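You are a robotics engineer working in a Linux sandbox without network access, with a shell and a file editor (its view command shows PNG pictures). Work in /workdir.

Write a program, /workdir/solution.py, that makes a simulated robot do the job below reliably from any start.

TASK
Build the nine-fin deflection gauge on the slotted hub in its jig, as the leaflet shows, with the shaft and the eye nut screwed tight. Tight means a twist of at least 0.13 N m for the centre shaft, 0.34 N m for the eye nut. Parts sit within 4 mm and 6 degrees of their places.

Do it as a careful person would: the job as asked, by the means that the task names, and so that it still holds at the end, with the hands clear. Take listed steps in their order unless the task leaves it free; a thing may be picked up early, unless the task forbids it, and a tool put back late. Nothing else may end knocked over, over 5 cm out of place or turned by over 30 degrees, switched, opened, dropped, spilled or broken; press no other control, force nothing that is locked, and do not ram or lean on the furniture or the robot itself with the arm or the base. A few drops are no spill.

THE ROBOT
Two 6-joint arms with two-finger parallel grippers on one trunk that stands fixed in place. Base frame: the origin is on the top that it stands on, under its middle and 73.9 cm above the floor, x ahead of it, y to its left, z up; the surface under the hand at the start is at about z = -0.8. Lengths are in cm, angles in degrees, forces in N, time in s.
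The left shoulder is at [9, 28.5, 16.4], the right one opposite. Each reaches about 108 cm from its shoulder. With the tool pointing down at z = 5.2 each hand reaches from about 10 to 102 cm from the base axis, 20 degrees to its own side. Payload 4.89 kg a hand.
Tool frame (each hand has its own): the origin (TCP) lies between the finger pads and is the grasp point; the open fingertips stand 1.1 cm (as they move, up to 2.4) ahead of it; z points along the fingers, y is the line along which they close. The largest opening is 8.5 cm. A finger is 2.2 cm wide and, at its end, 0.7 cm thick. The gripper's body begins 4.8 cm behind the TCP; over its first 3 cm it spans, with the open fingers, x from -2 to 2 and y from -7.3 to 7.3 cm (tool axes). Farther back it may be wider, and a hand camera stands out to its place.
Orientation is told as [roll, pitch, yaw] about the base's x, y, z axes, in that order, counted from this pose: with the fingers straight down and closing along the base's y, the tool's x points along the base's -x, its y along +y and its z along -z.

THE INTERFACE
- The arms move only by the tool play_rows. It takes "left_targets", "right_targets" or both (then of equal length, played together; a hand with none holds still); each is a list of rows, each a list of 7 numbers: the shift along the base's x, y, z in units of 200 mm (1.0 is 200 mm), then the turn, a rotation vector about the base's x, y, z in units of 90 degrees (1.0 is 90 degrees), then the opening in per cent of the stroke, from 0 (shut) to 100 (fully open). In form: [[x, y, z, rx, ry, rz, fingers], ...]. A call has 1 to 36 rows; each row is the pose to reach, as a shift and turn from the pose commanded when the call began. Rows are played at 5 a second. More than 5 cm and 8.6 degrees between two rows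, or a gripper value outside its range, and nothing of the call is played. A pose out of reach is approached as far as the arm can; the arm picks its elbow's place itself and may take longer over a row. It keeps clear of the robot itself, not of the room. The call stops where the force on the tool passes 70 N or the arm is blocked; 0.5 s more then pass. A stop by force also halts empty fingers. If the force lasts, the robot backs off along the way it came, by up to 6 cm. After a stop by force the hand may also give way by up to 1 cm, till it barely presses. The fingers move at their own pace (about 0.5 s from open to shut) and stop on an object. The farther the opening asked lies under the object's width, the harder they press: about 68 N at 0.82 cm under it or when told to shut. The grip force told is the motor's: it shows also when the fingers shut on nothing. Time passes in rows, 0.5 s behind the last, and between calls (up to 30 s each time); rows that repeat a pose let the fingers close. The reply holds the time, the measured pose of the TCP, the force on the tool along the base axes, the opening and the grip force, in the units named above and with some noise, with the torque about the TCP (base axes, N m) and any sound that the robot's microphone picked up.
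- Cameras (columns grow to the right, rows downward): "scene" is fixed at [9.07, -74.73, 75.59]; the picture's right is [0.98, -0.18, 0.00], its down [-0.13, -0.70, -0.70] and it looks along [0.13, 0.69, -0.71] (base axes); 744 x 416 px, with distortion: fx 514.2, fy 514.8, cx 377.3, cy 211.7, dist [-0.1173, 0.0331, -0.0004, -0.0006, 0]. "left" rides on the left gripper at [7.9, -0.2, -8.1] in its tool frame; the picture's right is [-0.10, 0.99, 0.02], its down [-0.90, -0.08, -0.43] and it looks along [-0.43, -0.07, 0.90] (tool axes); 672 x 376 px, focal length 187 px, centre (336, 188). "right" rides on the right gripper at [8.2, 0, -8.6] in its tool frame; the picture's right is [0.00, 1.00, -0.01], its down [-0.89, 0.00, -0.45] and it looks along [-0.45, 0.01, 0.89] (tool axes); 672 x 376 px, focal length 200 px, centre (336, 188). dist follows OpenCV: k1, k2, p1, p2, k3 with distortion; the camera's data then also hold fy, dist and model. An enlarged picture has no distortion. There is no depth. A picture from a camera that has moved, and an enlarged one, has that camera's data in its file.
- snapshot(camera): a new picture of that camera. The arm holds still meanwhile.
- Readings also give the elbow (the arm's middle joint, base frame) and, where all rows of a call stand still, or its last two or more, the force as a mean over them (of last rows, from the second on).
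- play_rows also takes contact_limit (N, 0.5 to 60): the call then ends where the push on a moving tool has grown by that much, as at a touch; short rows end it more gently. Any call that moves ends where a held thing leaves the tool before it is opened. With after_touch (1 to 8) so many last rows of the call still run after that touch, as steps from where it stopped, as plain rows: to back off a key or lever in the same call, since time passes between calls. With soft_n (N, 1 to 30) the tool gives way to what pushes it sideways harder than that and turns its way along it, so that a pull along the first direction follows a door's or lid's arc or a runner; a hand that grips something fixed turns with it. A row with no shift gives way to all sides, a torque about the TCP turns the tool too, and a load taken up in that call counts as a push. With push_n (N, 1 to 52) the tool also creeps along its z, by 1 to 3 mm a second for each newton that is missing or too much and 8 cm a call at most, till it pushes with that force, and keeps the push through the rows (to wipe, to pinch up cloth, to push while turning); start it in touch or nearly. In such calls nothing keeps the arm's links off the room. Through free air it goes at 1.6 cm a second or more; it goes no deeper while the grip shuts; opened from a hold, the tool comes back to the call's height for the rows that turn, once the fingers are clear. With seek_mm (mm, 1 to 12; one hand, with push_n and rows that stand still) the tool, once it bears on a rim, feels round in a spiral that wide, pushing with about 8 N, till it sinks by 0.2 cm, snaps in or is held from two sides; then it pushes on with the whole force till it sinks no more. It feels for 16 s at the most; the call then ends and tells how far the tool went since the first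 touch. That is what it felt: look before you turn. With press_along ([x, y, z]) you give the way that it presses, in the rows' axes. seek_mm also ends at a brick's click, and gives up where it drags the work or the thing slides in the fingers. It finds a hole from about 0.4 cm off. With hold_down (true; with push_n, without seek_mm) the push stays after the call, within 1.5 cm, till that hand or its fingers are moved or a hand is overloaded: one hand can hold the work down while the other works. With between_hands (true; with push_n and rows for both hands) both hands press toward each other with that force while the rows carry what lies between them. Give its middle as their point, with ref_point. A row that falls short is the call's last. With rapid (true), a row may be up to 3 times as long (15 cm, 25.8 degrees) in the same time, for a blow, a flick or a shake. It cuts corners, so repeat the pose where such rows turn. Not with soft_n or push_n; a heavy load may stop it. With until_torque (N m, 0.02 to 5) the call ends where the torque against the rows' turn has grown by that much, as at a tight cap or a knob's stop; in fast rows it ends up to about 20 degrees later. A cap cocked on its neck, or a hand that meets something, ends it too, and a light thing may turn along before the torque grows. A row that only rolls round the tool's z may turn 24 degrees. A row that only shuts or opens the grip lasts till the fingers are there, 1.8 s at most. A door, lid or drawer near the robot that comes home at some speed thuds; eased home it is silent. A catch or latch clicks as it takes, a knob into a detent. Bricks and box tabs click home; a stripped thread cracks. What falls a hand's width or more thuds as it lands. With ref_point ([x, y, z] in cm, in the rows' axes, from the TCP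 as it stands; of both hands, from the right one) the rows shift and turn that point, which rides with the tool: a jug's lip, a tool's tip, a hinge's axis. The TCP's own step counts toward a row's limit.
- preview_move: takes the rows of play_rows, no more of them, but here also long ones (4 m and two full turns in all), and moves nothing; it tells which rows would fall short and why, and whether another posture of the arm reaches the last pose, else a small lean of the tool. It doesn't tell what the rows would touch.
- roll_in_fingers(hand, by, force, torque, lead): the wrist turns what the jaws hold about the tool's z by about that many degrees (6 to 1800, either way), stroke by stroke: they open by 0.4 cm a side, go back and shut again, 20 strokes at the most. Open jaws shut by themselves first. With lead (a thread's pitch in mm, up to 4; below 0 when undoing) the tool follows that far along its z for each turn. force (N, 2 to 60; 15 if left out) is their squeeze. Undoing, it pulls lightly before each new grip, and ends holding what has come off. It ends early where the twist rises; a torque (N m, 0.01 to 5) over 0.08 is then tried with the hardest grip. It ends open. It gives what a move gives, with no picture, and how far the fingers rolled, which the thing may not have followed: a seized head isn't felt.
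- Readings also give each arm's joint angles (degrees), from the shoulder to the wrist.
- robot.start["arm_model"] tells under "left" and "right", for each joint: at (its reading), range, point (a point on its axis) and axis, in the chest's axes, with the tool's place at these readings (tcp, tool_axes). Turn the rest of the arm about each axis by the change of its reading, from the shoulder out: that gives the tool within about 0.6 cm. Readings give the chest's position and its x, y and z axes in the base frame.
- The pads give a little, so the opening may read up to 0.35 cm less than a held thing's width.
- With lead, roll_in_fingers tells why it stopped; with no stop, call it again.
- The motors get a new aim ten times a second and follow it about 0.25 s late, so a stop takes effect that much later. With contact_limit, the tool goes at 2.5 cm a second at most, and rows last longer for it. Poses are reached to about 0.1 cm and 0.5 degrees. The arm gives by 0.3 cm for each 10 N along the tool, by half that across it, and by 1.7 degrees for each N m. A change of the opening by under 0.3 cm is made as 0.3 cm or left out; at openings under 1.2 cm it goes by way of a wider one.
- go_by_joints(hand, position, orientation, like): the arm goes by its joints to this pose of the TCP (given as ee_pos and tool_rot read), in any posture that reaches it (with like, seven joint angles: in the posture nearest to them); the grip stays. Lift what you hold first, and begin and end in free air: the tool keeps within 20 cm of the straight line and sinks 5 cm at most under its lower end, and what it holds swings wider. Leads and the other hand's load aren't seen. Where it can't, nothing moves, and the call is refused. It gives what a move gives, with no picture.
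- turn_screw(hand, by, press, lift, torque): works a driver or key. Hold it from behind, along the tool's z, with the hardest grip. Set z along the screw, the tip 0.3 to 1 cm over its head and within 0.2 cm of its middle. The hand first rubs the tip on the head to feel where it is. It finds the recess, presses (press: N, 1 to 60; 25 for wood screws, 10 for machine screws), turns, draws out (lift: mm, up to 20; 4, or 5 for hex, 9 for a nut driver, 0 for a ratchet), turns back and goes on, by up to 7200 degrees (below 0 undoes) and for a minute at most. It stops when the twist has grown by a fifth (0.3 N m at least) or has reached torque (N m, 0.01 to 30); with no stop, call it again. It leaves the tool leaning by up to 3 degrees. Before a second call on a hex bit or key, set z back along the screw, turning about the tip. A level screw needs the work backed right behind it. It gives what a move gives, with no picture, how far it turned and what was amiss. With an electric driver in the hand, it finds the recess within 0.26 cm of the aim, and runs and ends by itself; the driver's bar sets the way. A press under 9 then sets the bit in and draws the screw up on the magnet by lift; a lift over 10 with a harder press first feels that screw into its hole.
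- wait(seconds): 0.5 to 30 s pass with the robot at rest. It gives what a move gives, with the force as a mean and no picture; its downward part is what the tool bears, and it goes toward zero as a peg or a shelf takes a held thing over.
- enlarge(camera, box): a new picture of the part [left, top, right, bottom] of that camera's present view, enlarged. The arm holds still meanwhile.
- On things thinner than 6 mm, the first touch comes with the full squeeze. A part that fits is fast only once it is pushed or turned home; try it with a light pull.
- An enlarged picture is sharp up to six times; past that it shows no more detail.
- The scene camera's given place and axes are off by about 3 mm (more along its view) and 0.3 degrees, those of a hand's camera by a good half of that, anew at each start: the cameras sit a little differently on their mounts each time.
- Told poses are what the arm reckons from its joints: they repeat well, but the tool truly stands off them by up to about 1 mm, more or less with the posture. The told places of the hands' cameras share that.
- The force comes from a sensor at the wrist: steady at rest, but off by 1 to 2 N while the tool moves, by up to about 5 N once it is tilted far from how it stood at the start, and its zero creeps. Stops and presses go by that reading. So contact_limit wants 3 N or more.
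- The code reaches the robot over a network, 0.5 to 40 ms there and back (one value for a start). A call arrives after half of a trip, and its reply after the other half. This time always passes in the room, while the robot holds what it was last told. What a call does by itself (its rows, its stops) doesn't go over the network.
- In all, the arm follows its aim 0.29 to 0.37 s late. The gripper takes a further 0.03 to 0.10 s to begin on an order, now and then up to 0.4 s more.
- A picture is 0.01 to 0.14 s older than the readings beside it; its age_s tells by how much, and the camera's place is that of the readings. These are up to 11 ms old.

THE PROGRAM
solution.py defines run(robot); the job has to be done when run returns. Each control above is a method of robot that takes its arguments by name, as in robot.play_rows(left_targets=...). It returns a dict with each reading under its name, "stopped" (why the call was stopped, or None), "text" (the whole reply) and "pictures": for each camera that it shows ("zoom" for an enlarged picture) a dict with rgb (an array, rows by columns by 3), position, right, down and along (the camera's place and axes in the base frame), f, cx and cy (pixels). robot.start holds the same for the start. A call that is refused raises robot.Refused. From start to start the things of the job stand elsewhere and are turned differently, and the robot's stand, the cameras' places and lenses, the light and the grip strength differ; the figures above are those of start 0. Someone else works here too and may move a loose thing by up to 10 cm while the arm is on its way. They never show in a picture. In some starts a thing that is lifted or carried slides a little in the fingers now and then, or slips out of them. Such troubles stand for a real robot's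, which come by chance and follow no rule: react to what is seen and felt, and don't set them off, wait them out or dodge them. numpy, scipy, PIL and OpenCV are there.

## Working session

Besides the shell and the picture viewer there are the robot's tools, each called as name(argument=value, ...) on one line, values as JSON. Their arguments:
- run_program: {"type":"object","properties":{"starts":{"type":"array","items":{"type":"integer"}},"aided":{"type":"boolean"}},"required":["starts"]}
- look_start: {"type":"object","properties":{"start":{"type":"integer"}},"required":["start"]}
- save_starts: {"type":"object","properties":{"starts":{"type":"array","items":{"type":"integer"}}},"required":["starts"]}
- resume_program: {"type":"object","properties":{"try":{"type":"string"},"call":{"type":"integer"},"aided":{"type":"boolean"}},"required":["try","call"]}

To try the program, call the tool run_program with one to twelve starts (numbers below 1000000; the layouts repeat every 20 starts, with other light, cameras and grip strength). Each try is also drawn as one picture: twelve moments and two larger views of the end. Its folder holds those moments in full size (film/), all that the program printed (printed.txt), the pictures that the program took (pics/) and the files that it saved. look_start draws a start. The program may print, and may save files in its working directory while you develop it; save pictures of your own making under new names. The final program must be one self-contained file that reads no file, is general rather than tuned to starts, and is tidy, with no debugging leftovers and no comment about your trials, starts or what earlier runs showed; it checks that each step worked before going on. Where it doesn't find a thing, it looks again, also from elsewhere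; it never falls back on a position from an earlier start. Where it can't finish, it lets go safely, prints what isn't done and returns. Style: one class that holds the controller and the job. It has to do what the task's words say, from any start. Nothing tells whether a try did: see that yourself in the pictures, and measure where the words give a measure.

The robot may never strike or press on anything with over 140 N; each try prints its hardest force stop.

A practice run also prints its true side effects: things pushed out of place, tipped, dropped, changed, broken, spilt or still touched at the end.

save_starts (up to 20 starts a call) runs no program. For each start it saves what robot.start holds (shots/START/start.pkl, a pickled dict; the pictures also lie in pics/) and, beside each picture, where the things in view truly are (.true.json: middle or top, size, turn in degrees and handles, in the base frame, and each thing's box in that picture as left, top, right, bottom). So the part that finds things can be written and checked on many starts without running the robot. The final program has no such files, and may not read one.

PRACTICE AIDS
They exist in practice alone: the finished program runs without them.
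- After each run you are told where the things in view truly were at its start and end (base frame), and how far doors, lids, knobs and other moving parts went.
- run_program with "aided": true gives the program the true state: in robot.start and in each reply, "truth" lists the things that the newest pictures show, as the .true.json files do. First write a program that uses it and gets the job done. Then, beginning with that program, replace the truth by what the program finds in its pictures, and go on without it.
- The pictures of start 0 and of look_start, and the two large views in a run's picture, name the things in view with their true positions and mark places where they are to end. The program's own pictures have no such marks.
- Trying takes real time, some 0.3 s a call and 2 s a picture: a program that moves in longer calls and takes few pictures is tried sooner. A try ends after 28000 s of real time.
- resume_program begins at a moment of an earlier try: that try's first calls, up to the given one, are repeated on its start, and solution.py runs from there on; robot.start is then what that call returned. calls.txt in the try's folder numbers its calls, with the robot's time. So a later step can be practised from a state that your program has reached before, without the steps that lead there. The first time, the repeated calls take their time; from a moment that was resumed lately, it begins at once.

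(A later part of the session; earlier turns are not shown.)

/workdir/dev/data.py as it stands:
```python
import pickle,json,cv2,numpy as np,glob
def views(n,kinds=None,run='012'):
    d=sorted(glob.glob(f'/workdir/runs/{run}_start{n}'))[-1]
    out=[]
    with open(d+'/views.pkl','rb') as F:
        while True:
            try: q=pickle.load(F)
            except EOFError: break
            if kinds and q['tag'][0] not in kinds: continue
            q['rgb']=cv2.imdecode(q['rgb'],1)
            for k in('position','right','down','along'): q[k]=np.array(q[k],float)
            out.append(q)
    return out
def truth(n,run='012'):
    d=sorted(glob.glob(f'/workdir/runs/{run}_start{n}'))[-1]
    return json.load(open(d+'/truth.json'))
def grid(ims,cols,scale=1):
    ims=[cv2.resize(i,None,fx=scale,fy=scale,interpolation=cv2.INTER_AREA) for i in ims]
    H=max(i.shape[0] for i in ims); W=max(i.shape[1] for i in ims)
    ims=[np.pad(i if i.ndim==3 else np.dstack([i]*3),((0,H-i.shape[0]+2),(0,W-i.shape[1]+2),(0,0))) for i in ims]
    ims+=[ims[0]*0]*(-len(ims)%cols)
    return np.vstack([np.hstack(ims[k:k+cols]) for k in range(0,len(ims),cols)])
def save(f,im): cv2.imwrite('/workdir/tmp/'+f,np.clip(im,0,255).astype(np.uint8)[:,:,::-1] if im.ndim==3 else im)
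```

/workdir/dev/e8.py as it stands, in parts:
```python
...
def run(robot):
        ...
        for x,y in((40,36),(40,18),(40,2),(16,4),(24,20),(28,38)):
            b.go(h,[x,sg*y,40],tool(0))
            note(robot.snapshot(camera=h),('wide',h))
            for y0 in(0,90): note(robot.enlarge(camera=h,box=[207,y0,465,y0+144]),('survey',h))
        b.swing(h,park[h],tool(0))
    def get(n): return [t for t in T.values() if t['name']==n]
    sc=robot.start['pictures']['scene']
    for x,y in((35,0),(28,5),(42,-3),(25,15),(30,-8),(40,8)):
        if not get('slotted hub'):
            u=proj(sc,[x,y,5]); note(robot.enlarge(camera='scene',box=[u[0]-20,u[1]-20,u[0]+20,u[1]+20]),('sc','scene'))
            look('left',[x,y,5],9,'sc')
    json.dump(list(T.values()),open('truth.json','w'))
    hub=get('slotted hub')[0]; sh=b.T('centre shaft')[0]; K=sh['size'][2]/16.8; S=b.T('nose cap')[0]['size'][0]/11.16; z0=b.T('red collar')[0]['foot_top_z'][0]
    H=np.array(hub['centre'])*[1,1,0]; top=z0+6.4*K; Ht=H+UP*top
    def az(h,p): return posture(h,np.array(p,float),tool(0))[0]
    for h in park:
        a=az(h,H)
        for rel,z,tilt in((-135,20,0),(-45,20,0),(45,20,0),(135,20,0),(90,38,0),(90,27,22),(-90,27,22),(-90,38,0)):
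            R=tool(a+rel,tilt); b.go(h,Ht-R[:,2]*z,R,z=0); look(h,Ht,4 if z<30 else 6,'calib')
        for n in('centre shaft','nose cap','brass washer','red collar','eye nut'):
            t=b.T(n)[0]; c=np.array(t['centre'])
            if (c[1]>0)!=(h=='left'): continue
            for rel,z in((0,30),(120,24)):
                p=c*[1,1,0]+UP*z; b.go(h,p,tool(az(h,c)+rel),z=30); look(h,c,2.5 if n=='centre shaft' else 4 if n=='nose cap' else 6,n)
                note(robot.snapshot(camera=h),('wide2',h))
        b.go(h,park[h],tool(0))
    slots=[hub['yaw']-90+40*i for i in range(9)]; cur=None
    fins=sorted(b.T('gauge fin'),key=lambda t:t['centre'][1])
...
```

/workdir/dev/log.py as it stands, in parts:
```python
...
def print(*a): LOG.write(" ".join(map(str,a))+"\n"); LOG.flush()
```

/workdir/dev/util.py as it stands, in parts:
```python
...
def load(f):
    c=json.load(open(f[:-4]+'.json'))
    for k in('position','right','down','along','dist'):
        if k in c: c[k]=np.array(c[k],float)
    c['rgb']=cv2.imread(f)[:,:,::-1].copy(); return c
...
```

View /workdir/tmp/a.png

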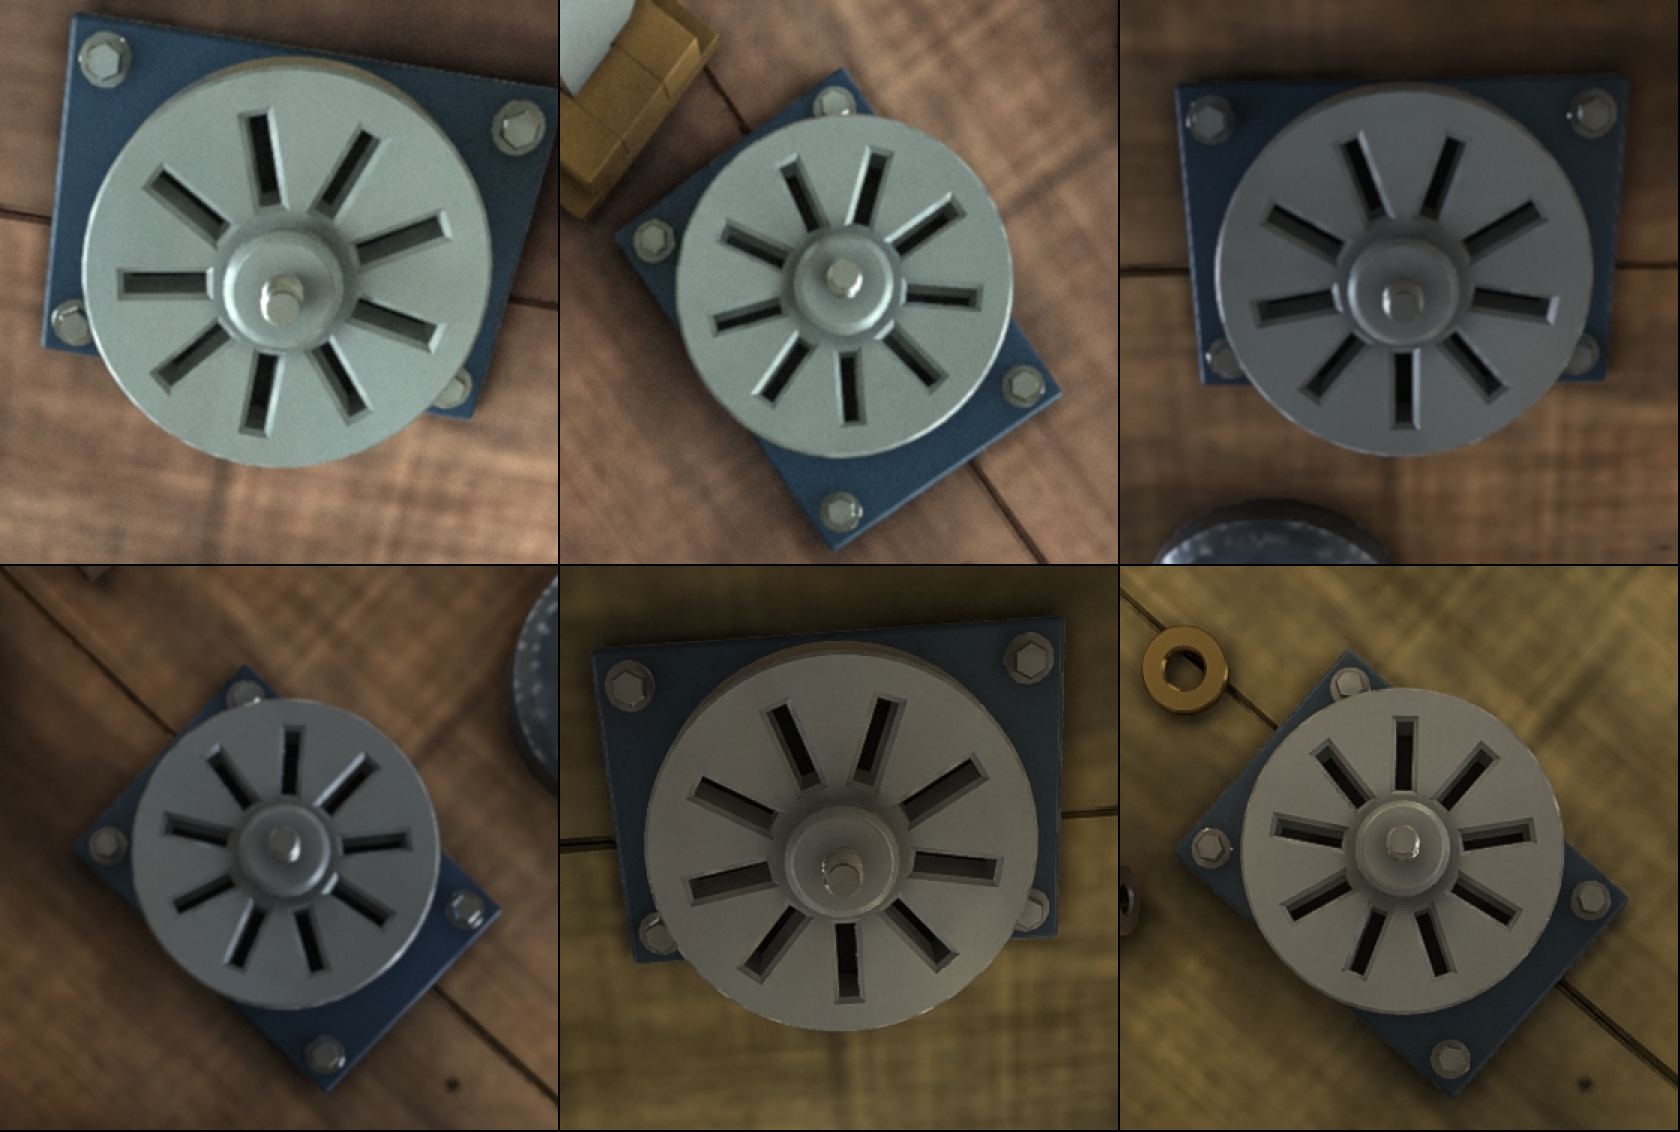

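```bash
cd /workdir && cat > dev/p1.py <<'E'
"""Builds the nine-fin deflection gauge: shaft, nine fins, nose cap, washer, collar, eye nut.

Lengths are in cm and angles in degrees.  A thing is a drawing of a part together with a place,
a turn and a size; it is found by laying the drawing's edges over the hand cameras' pictures.
"""
from itertools import product
from types import SimpleNamespace as Record

import cv2
import numpy as np
from scipy import ndimage
from scipy.spatial.transform import Rotation

cv2.setNumThreads(1)

# ---------------------------------------------------------------- geometry

AXES = np.eye(3)
AHEAD, LEFT, UP = AXES
LEVEL = np.array([1., 1., 0.])


def norm(v):
    return np.linalg.norm(v, axis=-1)


def unit(v):
    return v / (norm(v)[..., None] + 1e-12)


def wrap(angle):
    return (angle + 180) % 360 - 180


def heading(angle):
    a = np.radians(angle)
    return np.stack([np.cos(a), np.sin(a), 0 * a], -1)


def bearing(v):
    return np.degrees(np.arctan2(v[..., 1], v[..., 0]))


def turn(axis, angle=1.):
    return Rotation.from_rotvec(np.multiply.outer(angle, axis), degrees=True).as_matrix()


def turn_of(R):
    return Rotation.from_matrix(R).as_rotvec(degrees=True)


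def frame(z, x):
    """The axes with this z whose x lies nearest to the given one."""
    z = unit(z)
    x = unit(x - z * (x @ z))
    return np.stack([x, np.cross(z, x), z], 1)


def lattice(reach, step):
    """Level shifts that fill a disc."""
    line = np.arange(-round(reach / step), round(reach / step) + 1) * step
    return np.array([(x, y, 0.) for x in line for y in line if np.hypot(x, y) <= reach + 1e-6])


# ---------------------------------------------------------------- drawings of the parts

GRAIN = 0.02
SPACING = 0.2


def strung(a, b):
    """Evenly spaced points between two corners."""
    count = max(1, round(norm(b - a) / SPACING))
    return a + np.outer((np.arange(count) + .5) / count, b - a)


def solid(profile, thickness=None, smooth=False, R=AXES, p=(0, 0, 0)):
    """An anticlockwise x-z profile, revolved about z or, given a thickness, drawn out along y.

    creases holds (point, tangent, normal, normal) and skin (point, normal, half facet) rows.
    """
    corners = np.array([(x, 0., z) for x, z in profile])
    following = np.roll(corners, -1, 0)
    normals = unit(np.cross(LEFT, following - corners))
    creases, skin = [], []
    for a, b, normal, before in zip(corners, following, normals, np.roll(normals, 1, 0)):
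        if thickness:
            half = LEFT * thickness / 2
            creases += [(q, LEFT, normal, before) for q in strung(a - half, a + half)]
            creases += [(q + s * half, unit(b - a), normal, s * LEFT) for q in strung(a, b) for s in (1, -1)]
            continue
        count = max(round(2 * np.pi * max(a[0], .5) / SPACING), 1)
        if smooth:
            skin += [(Z @ (a + b) / 2, Z @ normal, Z @ unit(b - a) * np.tan(np.pi / len(corners)))
                     for Z in turn(UP, np.arange(count) * 360 / count)]
            continue
        if a[0] > 0:
            creases += [(Z @ a, Z @ LEFT, Z @ normal, Z @ before) for Z in turn(UP, np.arange(count) * 360 / count)]
        if abs(normal[0]) > .9 and min(a[0], b[0]) > 0 and normal[0] > 0:
            skin += [(Z @ q, Z @ normal, Z @ LEFT * np.tan(np.pi / 45))
                     for Z in turn(UP, np.arange(45) * 8.) for q in strung(a, b)]
    low = corners[:, ::2].min(0) - 2 * GRAIN - (0 if thickness else .2, 0)
    drawn = corners[:, ::2] - np.outer((corners[:, 0] == 0) & (not thickness), (.2, 0))
    cells = np.round((drawn - low) / GRAIN).astype(np.int32)
    filled = cv2.fillPoly(np.zeros(cells.max(0)[::-1] + 3, np.uint8), [cells], 1)
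    creases, skin = np.reshape(creases, (-1, 4, 3)) @ R.T, np.reshape(skin, (-1, 3, 3)) @ R.T
    creases[:, 0] += p
    skin[:, 0] += p
    return Record(creases=creases, skin=skin, filled=cv2.erode(filled, None, iterations=2), low=low,
                  thickness=thickness, R=R, p=np.array(p, float))


def within(body, points):
    q = (points - body.p) @ body.R
    across = q[..., 0] if body.thickness else np.hypot(q[..., 0], q[..., 1])
    rows, columns = body.filled.shape
    row = np.clip((q[..., 2] - body.low[1]) / GRAIN + .5, 0, rows - 1).astype(int)
    column = np.clip((across - body.low[0]) / GRAIN + .5, 0, columns - 1).astype(int)
    inside = body.filled[row, column] > 0
    return inside & (abs(q[..., 1]) < body.thickness / 2 - GRAIN) if body.thickness else inside


def drawing(*bodies, marks=()):
    creases = np.concatenate([b.creases for b in bodies] + [np.reshape(marks, (-1, 4, 3))])
    skin = np.concatenate([b.skin for b in bodies])
    points = np.concatenate([creases[:, 0], skin[:, 0]])
    return Record(bodies=bodies, creases=creases, skin=skin,
                  box=np.array(list(product(*zip(points.min(0), points.max(0))))))


def slot_marks():
    """The rims and the throats of the hub's nine chamfered slots."""
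    marks = []
    for Z, (grow, z) in product(turn(UP, np.arange(9) * 40.), ((0, -.15), (.15, 0))):
        corners = np.array([(x, y * (.3 + grow), z) for x, y in
                            ((2.1, -1), (4.42 + grow, -1), (4.42 + grow, 1), (2.1, 1), (2.1, -1))])
        for a, b in list(zip(corners, corners[1:]))[:3 if grow else 4]:
            marks += [(Z @ q, Z @ unit(b - a), UP, UP) for q in strung(a, b)]
    return marks


def ring(bore, radius, height):
    return drawing(solid([(bore, 0), (radius, 0), (radius, height), (bore, height)]))


HUB_HEIGHT, STUD_HEIGHT = 6.4, 2.13
SHAFT_HEIGHT, FIN_HEIGHT, TAB_HEIGHT, FIN_WIDTH = 16.8, 14.28, 1.85, 5.15
EYE_HEIGHT, EYE_RADIUS = 3.5, 2.02
FIN_END = [(0, 0), (2.2, 0), (2.2, TAB_HEIGHT), (3.42, TAB_HEIGHT), (FIN_WIDTH, 3.87)]
DRAWINGS = {
    'hub': drawing(solid([(0, -2), (5.58, -2), (5.58, -.13), (5.45, 0), (1.58, 0), (1.58, .65), (.5, .65),
                          (.5, STUD_HEIGHT), (0, STUD_HEIGHT)]), marks=slot_marks()),
    'shaft': drawing(solid([(0, 0), (1.29, 0), (1.29, 11.55), (.74, 11.55), (.74, 15.2), (.5, 15.4),
                            (.5, SHAFT_HEIGHT), (0, SHAFT_HEIGHT)])),
    'fin': drawing(solid(FIN_END + [(x, FIN_HEIGHT - z) for x, z in FIN_END[::-1]], thickness=.52)),
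    'cap': drawing(solid([(.8, 0), (5.58, 0), (5.58, 1.8), (4.9, 2.5), (1.6, 2.5), (1.6, 4.1), (.8, 4.1)])),
    'washer': ring(.8, 1.72, .5),
    'collar': ring(.8, 2.05, .9),
    'nut': drawing(solid([(.5, 0), (1.4, 0), (1.4, 1.4), (.5, 1.4)]),
                   solid([(EYE_RADIUS + .5 * c, .5 * s) for c, s, _ in heading(np.arange(36) * 10.)],
                         smooth=True, R=turn(AHEAD, 90.), p=(0, 0, EYE_HEIGHT))),
}


def thing(kind, p, R, size):
    return Record(kind=kind, p=np.array(p, float), R=R, size=np.array(size, float))


def moved(part, shift=0., R=AXES):
    return thing(part.kind, part.p + shift, R @ part.R, part.size)


def at(part, points):
    """Where points of the drawing lie in the room."""
    return part.p + (np.asarray(points) * part.size) @ part.R.T


def local(part, points):
    return (points - part.p) @ part.R / part.size


RAY = np.r_[.08, .16, .3:4:.2, 4:18:.4]


def hidden(points, eye, part):
    """Which of these points the part hides from the eye."""
    start = local(part, points)
    probes = start[:, None] + RAY[:, None] * unit(local(part, eye) - start)[:, None]
    return np.any([within(body, probes).any(1) for body in DRAWINGS[part.kind].bodies], 0)


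def outline(part, eye):
    """Points and tangents of the part's edges as seen from the eye."""
    creases, skin = DRAWINGS[part.kind].creases, DRAWINGS[part.kind].skin
    origin = local(part, eye)
    creases = creases[np.einsum('nkj,nj->nk', creases[:, 2:], unit(origin - creases[:, 0])).max(1) > .04]
    sight = unit(origin - skin[:, 0])
    grazed = abs((skin[:, 1] * sight).sum(1)) < abs((skin[:, 2] * sight).sum(1))
    points = at(part, np.concatenate([creases[:, 0], skin[grazed, 0]]))
    tangents = np.concatenate([creases[:, 1], np.cross(skin[grazed, 1], skin[grazed, 2])])
    seen = ~hidden(points, eye, part)
    return points[seen], unit((tangents[seen] * part.size) @ part.R.T)


E
cat > dev/p2.py <<'E'
# ---------------------------------------------------------------- pictures

def view_of(picture, hand, tool):
    told = np.stack([picture['right'], picture['down'], picture['along']], 1)
    eye = np.array(picture['position'], float)
    return Record(rgb=picture['rgb'], f=picture['f'], centre=np.array([picture['cx'], picture['cy']]) - .5,
                  told_eye=eye, told_axes=told, eye=eye, axes=told, hand=hand, tool=tool, blind=np.zeros((0, 4)))


def remount(view, error):
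    """Corrects the camera's told place by its mounting error: a shift and a turn in the tool's axes."""
    view.eye = view.told_eye + view.tool @ error[:3]
    view.axes = turn(view.tool @ error[3:]) @ view.told_axes


def project(view, points):
    q = ((points - view.eye) @ view.axes).astype(np.float32)
    return q[..., :2] * np.float32(view.f) / np.maximum(q[..., 2:], 1e-3) + view.centre.astype(np.float32)


def shown(view, pixels, margin=2):
    height, width = view.rgb.shape[:2]
    x, y = pixels[..., 0], pixels[..., 1]
    return (x > margin) & (y > margin) & (x < width - 1 - margin) & (y < height - 1 - margin)


def sample(image, pixels):
    flat = pixels.reshape(len(pixels), -1, 2)
    return cv2.remap(image, flat, None, cv2.INTER_LINEAR).reshape(pixels.shape[:-1] + image.shape[2:])


def blur(image, sigma):
    return cv2.GaussianBlur(image, (0, 0), sigma)


def tones(rgb):
    """The colours, mixed and scaled so that the wood's grain and the noise make steps of about one."""
    image = blur(np.sqrt(rgb.astype(np.float32) + 8), .7)
    steps = np.concatenate([(image[1::3, ::3] - image[:-1:3, ::3]).reshape(-1, 3),
                            (image[::3, 1::3] - image[::3, :-1:3]).reshape(-1, 3)])
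    calm = steps[norm(steps) <= np.percentile(norm(steps), 80)]
    spread, mix = np.linalg.eigh(calm.T @ calm / len(calm))
    return cv2.transform(image, (mix / np.sqrt(spread + .02 * spread.max() + 1e-6)).T)


def edge_field(tone):
    """For each pixel twice the direction across its edge, as a vector that is 1 long on a clear edge."""
    dx, dy = (cv2.Sobel(tone, cv2.CV_32F, *order, scale=1 / 8) for order in ((1, 0), (0, 1)))
    xx, yy, xy = (cv2.transform(a, np.ones((1, 3))) for a in (dx * dx, dy * dy, dx * dy))
    return np.dstack([xx - yy, 2 * xy]) / (xx + yy + 12)[..., None]


def cut(views, part, margin):
    """The pieces of these views that show the part, made ready for measuring."""
    pieces = []
    for view in views:
        corners = at(part, DRAWINGS[part.kind].box)
        depth = (corners - view.eye) @ view.axes[:, 2]
        pixels, pixel = project(view, corners), depth.mean() / view.f
        if depth.min() < 2:
            continue
        low = np.maximum(pixels.min(0) - (margin + 2) / pixel, 0).astype(int)
        high = np.minimum(pixels.max(0) + (margin + 2) / pixel, view.rgb.shape[1::-1]).astype(int)
        if (high - low).min() > 16 and shown(view, pixels).sum() >= 2:
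            piece = Record(**vars(view))
            piece.rgb, piece.centre, piece.pixel = view.rgb[low[1]:high[1], low[0]:high[0]], view.centre - low, pixel
            piece.tone = tones(piece.rgb)
            piece.field = edge_field(piece.tone)
            pieces.append(piece)
    return pieces


def seen_edges(part, view, others=()):
    """Points on the part's edges that the view can show, their tangents and the ways across them."""
    points, tangents = outline(part, view.eye)
    sight = unit(points - view.eye)
    across = np.cross(tangents, sight)
    keep = shown(view, project(view, points)) & (norm(across) > (np.arange(len(points)) * .618) % 1 * .8 + .05)
    balls = view.blind[:, :3] - view.eye
    along = sight @ balls.T
    keep &= ~((norm(balls) ** 2 - along ** 2 < view.blind[:, 3] ** 2) & (along > 0)
              & (along < norm(points - view.eye)[:, None])).any(1)
    for other in others:
        keep[keep] = ~hidden(points[keep], view.eye, other)
    return points[keep], tangents[keep], unit(across[keep])


def likeness(part, pieces, shifts=np.zeros((1, 3)), others=(), step=0.):
    """For each shift of the part, the share of its edges that the pictures show."""
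    total, count = np.zeros(len(shifts)), 20
    for view in pieces:
        points, tangents, _ = seen_edges(part, view, others)
        if len(points):
            dx, dy = unit(project(view, points + .1 * tangents) - project(view, points)).T
            field = blur(view.field, max(.5 * step / view.pixel, .3))
            found = sample(field, project(view, points + shifts[:, None]))
            total -= found[..., 0] @ (dx * dx - dy * dy) + found[..., 1] @ (2 * dx * dy)
            count += len(points)
    return total / count


def search(guesses, pieces, shifts, step, others=()):
    """The guess and shift that the pictures bear out best."""
    scores = np.array([likeness(guess, pieces, shifts, others, step) for guess in guesses])
    which, where = np.unravel_index(scores.argmax(), scores.shape)
    return moved(guesses[which], shifts[where])


def edge_offsets(view, points, tangents, across, reach):
    """How far across each point the picture's edge lies, and how clear it is."""
    step = max(reach / 6, .7 * view.pixel)
    offsets = np.arange(-7.5, 8) * step
    probes = (points[:, None, None] + offsets[:, None, None] * across[:, None, None]
              + np.array([-.07, 0, .07])[:, None] * tangents[:, None, None])
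    rise = norm(np.diff(sample(view.tone, project(view, probes)).mean(2), axis=1))
    middle = np.arange(-6, 7) * step
    before, here, after = rise[:, :-2], rise[:, 1:-1], rise[:, 2:]
    clear = here ** 2 / (here ** 2 + 12 * step / view.pixel) * (here >= before) * (here > after)
    best = (clear * np.sqrt(np.sqrt(here)) * np.exp(-(middle / max(reach, 2 * view.pixel)) ** 2 * 2)).argmax(1)
    pick = np.arange(len(points)), best
    fine = .5 * (after - before)[pick] / np.maximum((2 * here - before - after)[pick], 1e-6)
    return middle[best] + np.clip(fine, -.5, .5) * step, clear[pick]


def fit(part, pieces, slack, reach=.4, others=(), axes=AXES, error=None):
    """Lays the part's edges on those in the pictures.

    slack tells how far it may shift along and turn about the axes and grow in width and height.
    Given the camera's mounting error, it improves that too, in place.
    """
    slack = np.r_[slack, np.zeros(8 - len(slack)), np.repeat([.3, .3], 3) * (error is not None)]
    gone = np.zeros(14)
    middle = DRAWINGS[part.kind].box.mean(0)
    for reach in np.r_[np.geomspace(reach, .08, 6), .08, .08]:
        rows, offsets, weights, widths = [], [], [], []
        for view in pieces:
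            points, tangents, across = seen_edges(part, view, others)
            if len(points):
                offset, clear = edge_offsets(view, points, tangents, across, reach)
                growth = (points - part.p) @ part.R * (across @ part.R)
                rows.append(np.c_[across @ axes, np.radians(np.cross(points - at(part, middle), across) @ axes),
                                  growth[:, :2].sum(1), growth[:, 2], -across @ view.tool,
                                  -np.radians(np.cross(points - view.eye, across) @ view.tool)] * slack)
                offsets.append(offset)
                weights.append(clear / (.05 ** 2 + (3 * view.pixel) ** 2))
                widths.append(np.full(len(points), max(reach / 2, view.pixel)))
        if not rows:
            break
        rows, offsets, weights, widths = map(np.concatenate, (rows, offsets, weights, widths))
        step = np.zeros(14)
        for _ in range(4):
            weighted = rows.T * weights / (1 + ((offsets - rows @ step) / widths) ** 2) ** 2
            step = np.linalg.solve(weighted @ rows + np.eye(14), weighted @ offsets - gone)
        gone += step
        step *= slack
        R = turn(axes @ step[3:6])
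        lever = at(part, middle) - part.p
        part = thing(part.kind, part.p + axes @ step[:3] + lever - R @ lever, R @ part.R,
                     part.size * (1 + step[[6, 6, 7]]))
        if error is not None:
            error += step[8:]
            for view in pieces:
                remount(view, error)
    return part


E
cat > dev/t.py <<'E'
import sys,os,time; sys.path.insert(0,'/workdir/dev')
from data import *
for _f in ('p1','p2','p3','p4'):
    if os.path.exists(f'/workdir/dev/{_f}.py'): exec(compile(open(f'/workdir/dev/{_f}.py').read(),f'/workdir/dev/{_f}.py','exec'))
np.set_printoptions(precision=3,suppress=True,linewidth=170)
def V(n,kinds,hand=None,err=None,run='012'):
    out=[]
    for q in views(n,kinds,run):
        if hand and q['hand']!=hand: continue
        v=view_of(q,q['hand'],q['R']); v.truth=q['truth']; v.tcp=q['tcp']; v.w=q['w']; v.tag=q['tag'][0]
        if err is not None: remount(v,err[q['hand']])
        out.append(v)
    return out
def facts(n,run='012'):
    T=truth(n,run); g=lambda s:[t for t in T if t['name']==s]
    S=g('nose cap')[0]['size'][0]/11.16; K=g('centre shaft')[0]['size'][2]/16.8
    return g,np.array([S,S,K]),g('red collar')[0]['foot_top_z'][0]
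def overlay(parts,v,size=420,others=(),dots=True):
    k=size/max(v.rgb.shape[:2]); im=cv2.resize(v.rgb,None,fx=k,fy=k,interpolation=cv2.INTER_CUBIC)
    im=np.clip(im*min(2.2,210/np.percentile(im,98)),0,255).astype(np.uint8)
    for part in parts if dots else ():
        P,T,A=seen_edges(part,v,others)
        for u in (project(v,P)+.5)*k-.5: cv2.circle(im,(int(round(u[0]*16)),int(round(u[1]*16))),10,(0,255,0),-1,cv2.LINE_AA,4)
    return im
E
cat > tmp/t1.py <<'E'
exec(open('/workdir/dev/t.py').read())
out={};ims=[]
for n in range(100,110):
    g,size,z0=facts(n); h=g('slotted hub')[0]; out[n]={}
    for hand in('left','right'):
        if n==105 and hand=='right': out[n][hand]=np.zeros(6); continue
        t0=time.time()
        hub0=thing('hub',[*h['centre'][:2],z0+6.4*size[2]],turn(UP,h['yaw']-90.),size)
        P=cut(V(n,['calib'],hand),hub0,1); err=np.zeros(6); hub=hub0
        for r in (.6,.25): hub=fit(hub,P,[1,1,1,0,0,5,.05],r,error=err)
        ind=np.array([fit(hub,[p],[1,1,0,0,0,5],.15).p-hub.p for p in P])
        print(n,hand,'d',hub.p-hub0.p,'yaw %.2f'%bearing((hub.R@hub0.R.T)[:,0]),'S %.3f'%(hub.size[0]/size[0]),'err',err,'like %.2f'%likeness(hub,P)[0],'ind %.3f'%abs(ind).max(),'%.1fs'%(time.time()-t0))
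        out[n][hand]=err; out[n]['hub'+hand]=vars(hub)
    if n in(100,102,108): ims+=[overlay([hub],P[0],560)]
pickle.dump(out,open('tmp/cal.pkl','wb')); save('a.png',grid(ims,3))
E
export OMP_NUM_THREADS=1; python3 tmp/t1.py
```

```text
100 left d [ 0.012 -0.018 -0.001] yaw 0.35 S 1.001 err [ 0.008 -0.165  0.021 -0.039  0.079  0.085] like 0.74 ind 0.025 1.5s
100 right d [-0.027 -0.028 -0.023] yaw 0.28 S 0.999 err [-0.05  -0.03   0.022 -0.021 -0.072 -0.019] like 0.74 ind 0.038 1.4s
101 left d [ 0.014  0.034 -0.077] yaw 0.12 S 1.007 err [-0.233 -0.029  0.147 -0.123 -0.213  0.052] like 0.82 ind 0.023 1.4s
101 right d [-0.018  0.084 -0.091] yaw 0.27 S 1.005 err [-0.197  0.069 -0.148  0.054 -0.012 -0.085] like 0.78 ind 0.017 1.4s
102 left d [-0.075  0.009 -0.024] yaw 0.19 S 1.007 err [ 0.243 -0.075 -0.269  0.011  0.035  0.068] like 0.75 ind 0.029 1.4s
102 right d [-0.15   0.007 -0.038] yaw 0.11 S 1.004 err [ 0.079  0.118 -0.091 -0.044  0.092  0.24 ] like 0.72 ind 0.053 1.4s
103 left d [ 0.014 -0.194 -0.313] yaw -0.23 S 1.003 err [ 0.15  -0.021  0.101 -0.217 -0.135  0.023] like 0.75 ind 0.178 1.3s
103 right d [-0.028 -0.035 -0.024] yaw 0.16 S 1.000 err [-0.387 -0.15   0.296 -0.053  0.068 -0.115] like 0.80 ind 0.025 1.3s
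104 left d [ 0.016  0.053 -0.109] yaw 0.01 S 1.005 err [-0.053  0.01  -0.262  0.085  0.155 -0.014] like 0.77 ind 0.023 1.4s
104 right d [ 0.071  0.072 -0.099] yaw -0.54 S 1.006 err [-0.196 -0.255  0.273 -0.051 -0.182  0.105] like 0.74 ind 0.019 1.3s
105 left d [ 0.039  0.045 -0.058] yaw -0.56 S 0.996 err [-0.071 -0.042  0.046  0.193 -0.258  0.066] like 0.82 ind 0.032 1.4s
106 left d [-0.01  -0.021 -0.06 ] yaw 0.11 S 1.004 err [-0.144  0.08  -0.24  -0.002 -0.112  0.05 ] like 0.77 ind 0.025 1.4s
106 right d [-0.073  0.019 -0.08 ] yaw 0.39 S 1.004 err [-0.005  0.101  0.068 -0.081 -0.234 -0.065] like 0.74 ind 0.033 1.3s
107 left d [ 0.063  0.014 -0.007] yaw -0.40 S 1.009 err [-0.08   0.155 -0.147  0.099 -0.075  0.053] like 0.72 ind 0.043 1.4s
107 right d [-0.026 -0.029 -0.001] yaw -0.50 S 1.001 err [ 0.025 -0.061 -0.047 -0.11   0.089  0.145] like 0.75 ind 0.031 1.3s
108 left d [-0.046  0.007 -0.075] yaw 0.37 S 0.999 err [ 0.036 -0.008  0.382  0.093  0.066 -0.023] like 0.77 ind 0.012 1.4s
108 right d [-0.09   0.02   0.044] yaw 0.28 S 1.009 err [ 0.038  0.061 -0.167  0.038  0.028 -0.027] like 0.78 ind 0.038 1.4s
109 left d [-0.052  0.048  0.054] yaw -0.17 S 1.005 err [-0.067  0.084 -0.286  0.031 -0.136 -0.038] like 0.77 ind 0.024 1.4s
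109 right d [-0.077  0.06  -0.027] yaw -0.18 S 1.007 err [ 0.061  0.153 -0.216  0.011 -0.167 -0.109] like 0.73 ind 0.023 1.3s
```

View /workdir/tmp/a.png

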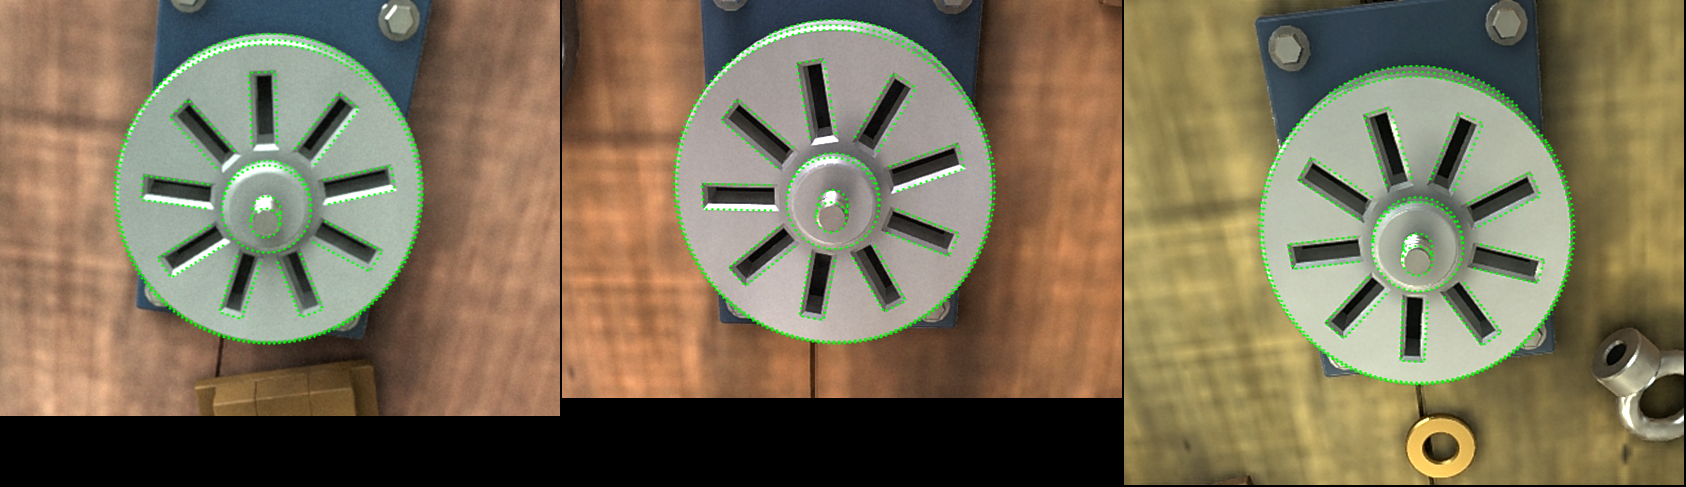

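```bash
cd /workdir && cat > tmp/t2.py <<'E'
exec(open('/workdir/dev/t.py').read())
n=103;hand='left'
g,size,z0=facts(n); h=g('slotted hub')[0]
hub0=thing('hub',[*h['centre'][:2],z0+6.4*size[2]],turn(UP,h['yaw']-90.),size)
P=cut(V(n,['calib'],hand),hub0,1); err=np.zeros(6); hub=hub0
for r in (.6,.6,.4,.25):
    hub=fit(hub,P,[1,1,1,0,0,5,.05],r,error=err); print(hub.p-hub0.p,err)
    print([ (fit(hub,[p],[1,1,0,0,0,5],.3).p-hub.p)[:2].round(2).tolist() for p in P])
for q in views(n,['calib']): print(q['hand'],q['age_s'],q['tcp'],(q['R'].T@(q['position']-q['tcp'])),q['R'].T@q['along'],q['f'],q['cx'],q['cy'])
E
export OMP_NUM_THREADS=1; python3 tmp/t2.py; grep -v '^ \|FIN\|STOP' runs/012_start103/log.txt | cut -c1-300 | head
```

```text
[ 0.014 -0.195 -0.306] [ 0.145 -0.02   0.085 -0.212 -0.12   0.011]
[[-0.0, -0.01], [0.01, 0.01], [0.01, 0.01], [0.01, 0.0], [-0.01, 0.0], [-0.01, -0.01], [-0.03, 0.0], [-0.01, -0.17]]
[ 0.014 -0.195 -0.31 ] [ 0.15  -0.022  0.091 -0.219 -0.13   0.025]
[[-0.0, -0.01], [0.01, 0.01], [0.01, 0.01], [0.01, 0.0], [-0.01, 0.0], [-0.01, -0.01], [-0.03, 0.0], [-0.01, -0.18]]
[ 0.014 -0.194 -0.312] [ 0.151 -0.02   0.093 -0.219 -0.132  0.038]
[[-0.0, -0.01], [0.01, 0.01], [0.01, 0.01], [0.01, 0.0], [-0.01, 0.0], [-0.01, -0.01], [-0.03, 0.0], [-0.01, -0.18]]
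[ 0.014 -0.194 -0.313] [ 0.152 -0.018  0.099 -0.218 -0.137  0.051]
[[-0.0, -0.01], [0.01, 0.01], [0.01, 0.01], [0.01, -0.0], [-0.01, 0.0], [-0.01, -0.01], [-0.03, 0.0], [-0.01, -0.18]]
left 0.099 [40.77 -2.85 26.22] [ 7.466 -0.504 -8.366] [-0.382 -0.02   0.924] 778.6 308.0 292.4
left 0.114 [40.67 -2.86 26.15] [ 7.492 -0.523 -8.368] [-0.383 -0.022  0.924] 778.6 307.6 293.6
left 0.119 [40.77 -2.88 26.2 ] [ 7.499 -0.522 -8.395] [-0.382 -0.023  0.924] 778.6 308.8 296.0
left 0.125 [40.68 -2.88 26.18] [ 7.471 -0.514 -8.394] [-0.38  -0.021  0.925] 778.6 308.0 294.8
left 0.12 [40.75 -2.91 44.24] [ 7.469 -0.502 -8.362] [-0.382 -0.022  0.924] 1168.0 301.2 459.8
left 0.097 [47.04  5.   31.24] [ 7.478 -0.465 -8.372] [-0.382 -0.022  0.924] 778.6 309.2 332.0
left 0.098 [ 34.41 -10.87  31.3 ] [ 7.478 -0.53  -8.377] [-0.383 -0.022  0.924] 778.6 314.0 334.4
left 0.118 [40.74 -2.9  44.1 ] [ 7.458 -0.505 -8.398] [-0.383 -0.021  0.924] 1167.4 298.2 463.0
right 0.105 [40.71 -2.91 26.21] [ 7.716  0.235 -8.468] [-0.46   0.029  0.888] 749.9 365.6 347.6
right 0.12 [40.7  -2.91 26.19] [ 7.718  0.246 -8.467] [-0.458  0.028  0.888] 749.9 366.8 350.0
right 0.125 [40.71 -2.9  26.27] [ 7.717  0.273 -8.469] [-0.458  0.029  0.888] 749.9 369.6 348.4
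right 0.097 [40.66 -2.92 26.15] [ 7.736  0.237 -8.482] [-0.459  0.03   0.888] 749.9 370.8 346.8
right 0.116 [40.76 -2.94 44.17] [ 7.717  0.25  -8.465] [-0.458  0.03   0.889] 1124.3 391.2 550.5
right 0.103 [35.15  5.45 31.16] [ 7.721  0.256 -8.457] [-0.458  0.03   0.889] 749.9 370.0 388.4
right 0.127 [ 46.21 -11.32  31.25] [ 7.738  0.241 -8.489] [-0.46   0.028  0.888] 749.9 368.0 386.8
right 0.104 [40.71 -2.91 44.2 ] [ 7.705  0.266 -8.459] [-0.459  0.027  0.888] 1124.3 385.2 543.9
None 334.4 [47.12, 22.48, 29.66] [-0.2, -0.2, -42.6] [0.5, -0.2, 0.0] [0.04, 0.08, -0.01] 0.0 42.6 True ['stopped in row 4 (left hand): the held thing left the tool; the commanded pose is now the measured one']
[([36.9, -0.1, 11.4], 144.0, 0), ([36.0, -3.2, 11.4], -176.0, 0), ([37.3, -6.1, 11.4], -137.0, 0), ([47.1, 22.5, 7.7], 138.0, 0), ([43.4, -6.8, 11.4], -57.0, 0), ([39.7, 1.7, 11.4], 104.0, 0), ([45.3, -4.2, 11.4], -16.0, 0), ([42.9, 1.4, 11.4], 64.0, 0), ([45.1, -1.0, 11.4], 24.0, 0)]
```

```bash
cd /workdir && python3 - <<'E'
s=open('dev/p1.py').read()
s=s.replace("""    marks = []
    for Z, (grow, z) in product(turn(UP, np.arange(9) * 40.), ((0, -.15), (.15, 0))):""","""    marks = []
    for Z, (grow, z) in product(turn(UP, np.arange(9) * 40.), ((0, -.15), (.15, 0))):""")
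s=s.replace("""    points = at(part, np.concatenate([creases[:, 0], skin[grazed, 0]]))
    tangents = np.concatenate([creases[:, 1], np.cross(skin[grazed, 1], skin[grazed, 2])])
    seen = ~hidden(points, eye, part)
    return points[seen], unit((tangents[seen] * part.size) @ part.R.T)
""","""    points = np.concatenate([creases[:, 0], skin[grazed, 0]])
    tangents = np.concatenate([creases[:, 1], np.cross(skin[grazed, 1], skin[grazed, 2])])
    sunk = np.r_[(creases[:, 2] == creases[:, 3]).all(1), np.zeros(grazed.sum())]
    seen = ~hidden(at(part, points + .15 * np.outer(sunk, UP)), eye, part)
    return at(part, points[seen]), unit((tangents[seen] * part.size) @ part.R.T)
""")
open('dev/p1.py','w').write(s)
s=open('dev/p2.py').read()
i=s.index('def fit(')
s=s[:i]+'''def fit(part, pieces, slack, reach=.4, others=(), axes=AXES):
    """Lays the part's edges on those in the pictures.

    slack tells how far it may shift along and turn about the axes, and grow in width and height.
    """
    slack, gone = np.r_[slack, np.zeros(8 - len(slack))], np.zeros(8)
    for reach in np.r_[np.geomspace(reach, .08, 5), .08]:
        middle = at(part, DRAWINGS[part.kind].box.mean(0))
        rows, offsets, weights, widths = [], [], [], []
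        for view in pieces:
            points, tangents, across = seen_edges(part, view, others)
            if len(points):
                offset, clear = edge_offsets(view, points, tangents, across, reach)
                growth = (points - part.p) @ part.R * (across @ part.R)
                rows.append(np.c_[across @ axes, np.radians(np.cross(points - middle, across) @ axes),
                                  growth[:, :2].sum(1), growth[:, 2]] * slack)
                offsets.append(offset)
                weights.append(clear / (.05 ** 2 + (3 * view.pixel) ** 2))
                widths.append(np.full(len(points), max(reach / 2, view.pixel)))
        if not rows:
            break
        rows, offsets, weights, widths = map(np.concatenate, (rows, offsets, weights, widths))
        step = np.zeros(8)
        for _ in range(4):
            weighted = rows.T * weights / (1 + ((offsets - rows @ step) / widths) ** 2) ** 2
            step = np.linalg.solve(weighted @ rows + np.eye(8), weighted @ offsets - gone)
        gone += step
        step *= slack
        R = turn(axes @ step[3:6])
        part = thing(part.kind, middle + axes @ step[:3] + R @ (part.p - middle), R @ part.R,
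                     part.size * (1 + step[[6, 6, 7]]))
    return part


def mounting_error(sightings):
    """The camera's mounting error under which the (view, place) sightings of one thing agree.

    The thing's place and size and a lean of the whole wrist are reckoned along with it.
    """
    slack = np.r_[np.repeat([.2, .15, .15, 10], 3), .1]
    mean = np.mean([place for _, place in sightings], 0)
    rows, gaps = [], []
    for view, place in sightings:
        ray = place - view.eye
        swing = np.radians(np.cross(AXES, ray).T)
        weight = (AXES - .85 * np.outer(unit(ray), unit(ray))) / .02
        rows.append(weight @ np.c_[view.tool, swing @ view.tool, swing, -AXES, ray] * slack)
        gaps.append(weight @ (mean - place))
    rows, gaps = np.concatenate(rows), np.concatenate(gaps)
    return (np.linalg.solve(rows.T @ rows + np.eye(len(slack)), rows.T @ gaps) * slack)[:6]


'''
open('dev/p2.py','w').write(s)
E
cat > tmp/t1.py <<'E'
exec(open('/workdir/dev/t.py').read())
out={};ims=[];rng=np.random.default_rng(0)
for n in range(100,110):
    g,size,z0=facts(n); h=g('slotted hub')[0]; out[n]={}
    for hand in('left','right'):
        if n==105 and hand=='right': out[n][hand]=np.zeros(6); continue
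        t0=time.time()
        hub0=thing('hub',[*h['centre'][:2],z0+6.4*size[2]],turn(UP,h['yaw']-90.),size)
        hub=moved(hub0,rng.normal(0,.2,3),turn(UP,2.))
        P=cut(V(n,['calib'],hand),hub,1)
        each=[fit(search([hub],[p],lattice(1,.1),.1),[p],[1,1,1,0,0,5],.3) for p in P]
        err=mounting_error([(p,e.p) for p,e in zip(P,each)])
        lk=min(likeness(e,[p])[0] for p,e in zip(P,each))
        for p in P: remount(p,err)
        hub=fit(hub,P[:4],[1,1,1,0,0,5,.05],.4)
        ind=np.array([fit(hub,[p],[1,1,0,0,0,5],.15).p-hub.p for p in P])
        print(n,hand,'d',hub.p-hub0.p,'yaw %.2f'%bearing((hub.R@hub0.R.T)[:,0]),'S %.3f'%(hub.size[0]/size[0]),'err',err,'like %.2f %.2f'%(lk,likeness(hub,P[:4])[0]),'ind %.3f %.3f'%(abs(ind[:4]).max(),abs(ind).max()),'%.1fs'%(time.time()-t0))
        out[n][hand]=err; out[n]['hub'+hand]=vars(hub)
    if n in(100,102,108): ims+=[overlay([hub],P[0],900)[150:650,200:700]]
pickle.dump(out,open('tmp/cal.pkl','wb')); save('a.png',grid(ims,3))
E
export OMP_NUM_THREADS=1; python3 tmp/t1.py
```

```text
100 left d [ 0.01  -0.007 -0.005] yaw 0.44 S 1.002 err [ 0.028 -0.169 -0.033 -0.028  0.065  0.012] like 0.77 0.79 ind 0.017 0.028 1.3s
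100 right d [-0.025 -0.001 -0.003] yaw 0.27 S 0.999 err [-0.042 -0.021 -0.042 -0.019 -0.067 -0.003] like 0.78 0.79 ind 0.031 0.052 1.3s
101 left d [ 0.016  0.035 -0.062] yaw 0.16 S 1.007 err [-0.24  -0.032  0.125 -0.112 -0.199  0.002] like 0.82 0.85 ind 0.021 0.021 1.2s
101 right d [-0.014  0.082 -0.102] yaw 0.19 S 1.002 err [-0.222  0.076 -0.072  0.048 -0.001 -0.007] like 0.80 0.82 ind 0.010 0.027 1.2s
102 left d [-0.066  0.01  -0.046] yaw 0.25 S 0.999 err [ 0.159 -0.097 -0.073 -0.     0.096  0.004] like 0.76 0.79 ind 0.017 0.041 1.2s
102 right d [-0.14   0.006 -0.054] yaw 0.33 S 1.001 err [ 0.066  0.063  0.01  -0.07   0.076 -0.001] like 0.78 0.80 ind 0.017 0.054 1.2s
103 left d [ 0.02  -0.192 -0.244] yaw -0.18 S 1.003 err [ 0.038  0.08  -0.003 -0.043  0.092 -0.007] like 0.81 0.81 ind 0.027 0.101 1.2s
103 right d [-0.026 -0.02  -0.015] yaw 0.04 S 1.008 err [-0.29  -0.126  0.046 -0.045  0.     0.009] like 0.81 0.85 ind 0.012 0.041 1.2s
104 left d [ 0.014  0.045 -0.136] yaw -0.01 S 1.003 err [-0.071  0.009 -0.164  0.084  0.152  0.002] like 0.80 0.81 ind 0.023 0.027 1.2s
104 right d [ 0.065  0.072 -0.067] yaw -0.45 S 1.008 err [-0.172 -0.263  0.157 -0.041 -0.185  0.02 ] like 0.75 0.79 ind 0.025 0.025 1.2s
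105 left d [ 0.029  0.05  -0.035] yaw -0.50 S 0.995 err [-0.09  -0.083 -0.011  0.147 -0.215  0.008] like 0.84 0.86 ind 0.023 0.031 1.2s
106 left d [-0.004 -0.016 -0.074] yaw 0.16 S 1.000 err [-0.2    0.066 -0.118 -0.004 -0.067 -0.002] like 0.79 0.82 ind 0.020 0.032 1.2s
106 right d [-0.066  0.019 -0.074] yaw 0.34 S 1.002 err [-0.045  0.098  0.108 -0.086 -0.19  -0.007] like 0.77 0.78 ind 0.020 0.031 1.2s
107 left d [ 0.056  0.009 -0.005] yaw -0.33 S 1.005 err [-0.147  0.112 -0.045  0.063 -0.004 -0.007] like 0.75 0.77 ind 0.026 0.045 1.2s
107 right d [-0.027 -0.036 -0.011] yaw -0.35 S 1.001 err [ 0.02  -0.077 -0.042 -0.091  0.09   0.011] like 0.77 0.80 ind 0.029 0.029 1.2s
108 left d [-0.045  0.007 -0.063] yaw 0.35 S 1.006 err [ 0.116 -0.015  0.185  0.08   0.015  0.   ] like 0.79 0.82 ind 0.012 0.012 1.1s
108 right d [ 0.119  0.104 -0.02 ] yaw 1.13 S 1.013 err [-0.02   0.04   0.006  0.02   0.055 -0.006] like 0.81 0.37 ind 0.163 0.211 1.1s
109 left d [-0.046  0.04   0.049] yaw -0.21 S 0.999 err [-0.144  0.09  -0.118  0.025 -0.075 -0.007] like 0.79 0.81 ind 0.026 0.028 1.1s
109 right d [-0.072  0.052 -0.042] yaw -0.28 S 1.000 err [-0.029  0.165 -0.015  0.004 -0.094 -0.012] like 0.76 0.78 ind 0.012 0.032 1.1s
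```

```bash
cd /workdir && sed -i 's/hub=fit(hub,P\[:4\],/hub=fit(search([moved(hub,UP*z) for z in(-.4,0,.4)],P[:4],lattice(1,.1),.1),P[:4],/' tmp/t1.py && export OMP_NUM_THREADS=1 && python3 tmp/t1.py | grep 108 && cat > tmp/t3.py <<'E'
exec(open('/workdir/dev/t.py').read())
cal=pickle.load(open('tmp/cal.pkl','rb'))
names={'cap':'nose cap','shaft':'centre shaft','washer':'brass washer','collar':'red collar'}
rng={'cap':(6,-.3,4.6),'shaft':(1.6,11,17.3),'washer':(2.4,-.5,1.2),'collar':(2.4,-.5,1.5),'hub':(6,-4.5,2.6)}
maps={k:0 for k in rng}
for n in (100,101,103,104,106,107,108,109):
    g,size,z0=facts(n); sv=V(n,['survey'],err=cal[n])
    for k in rng:
        if k=='hub':
            part=Record(**cal[n]['hubleft']); vs=V(n,['calib'],'left',cal[n])
        else:
            t=g(names[k])[0]; part=thing(k,[*t['centre'][:2],t['foot_top_z'][0]],AXES,size); vs=V(n,[names[k]],err=cal[n])
        hand=vs[0].hand; dz=cal[n]['hub'+hand]['p'][2]-z0-6.4*size[2]
        if k!='hub': part.p[2]+=dz
        P=cut(vs+[v for v in sv if v.hand==hand],part,.5)
        part=fit(search([part],P,lattice(.4,.05),.05),P,[1,1],.15)
        R,a,b=rng[k]; r=np.arange(0,R,.025); z=np.arange(b,a,-.025); tot=0;cnt=1e-6
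        for v in P:
            for ang in np.arange(0,360,12.):
                if (v.eye-part.p)@heading(ang)<0 and k in('cap','hub'): continue
                Q=at(part,r[None,:,None]*heading(ang)+z[:,None,None]*UP); u=project(v,Q); d=unit(project(v,Q[0,0]+.1*heading(ang+90))-u[0,0]); f=sample(v.field,u)
                w=(.15+norm((v.eye-part.p)[:2])/norm(v.eye-part.p))
                tot=tot-w*(f[...,0]*(d[0]**2-d[1]**2)+f[...,1]*2*d[0]*d[1]); cnt=cnt+w*shown(v,u)
        maps[k]=maps[k]+tot/cnt/8
ims=[]
for k,m in maps.items():
    im=cv2.applyColorMap(np.clip(m/m.max()*255,0,255).astype(np.uint8),cv2.COLORMAP_JET)[:,:,::-1]; im=cv2.resize(im,None,fx=2.5,fy=2.5).copy(); R,a,b=rng[k]
    for x in np.arange(0,R,.5): cv2.line(im,(int(x*100),0),(int(x*100),2000),(255,255,255) if x%1==0 else (130,130,130),1)
    for y in np.arange(np.ceil(a*2)/2,b,.5): cv2.line(im,(0,int((b-y)*100)),(2000,int((b-y)*100)),(255,255,255) if y%1==0 else (130,130,130),1); cv2.putText(im,'%g'%y,(0,int((b-y)*100)),0,.4,(255,255,255))
    ims.append(np.pad(im,((0,720-im.shape[0]),(0,8),(0,0))))
save('a.png',np.hstack(ims))
E
python3 tmp/t3.py
```

```text
106 right d [-0.066  0.019 -0.074] yaw 0.34 S 1.002 err [-0.045  0.098  0.108 -0.086 -0.19  -0.007] like 0.77 0.78 ind 0.020 0.031 1.4s
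108 left d [-0.045  0.007 -0.063] yaw 0.35 S 1.006 err [ 0.116 -0.015  0.185  0.08   0.015  0.   ] like 0.79 0.82 ind 0.012 0.012 1.5s
108 right d [-0.077  0.012  0.026] yaw 0.26 S 1.004 err [-0.02   0.04   0.006  0.02   0.055 -0.006] like 0.81 0.82 ind 0.041 0.056 1.4s
```

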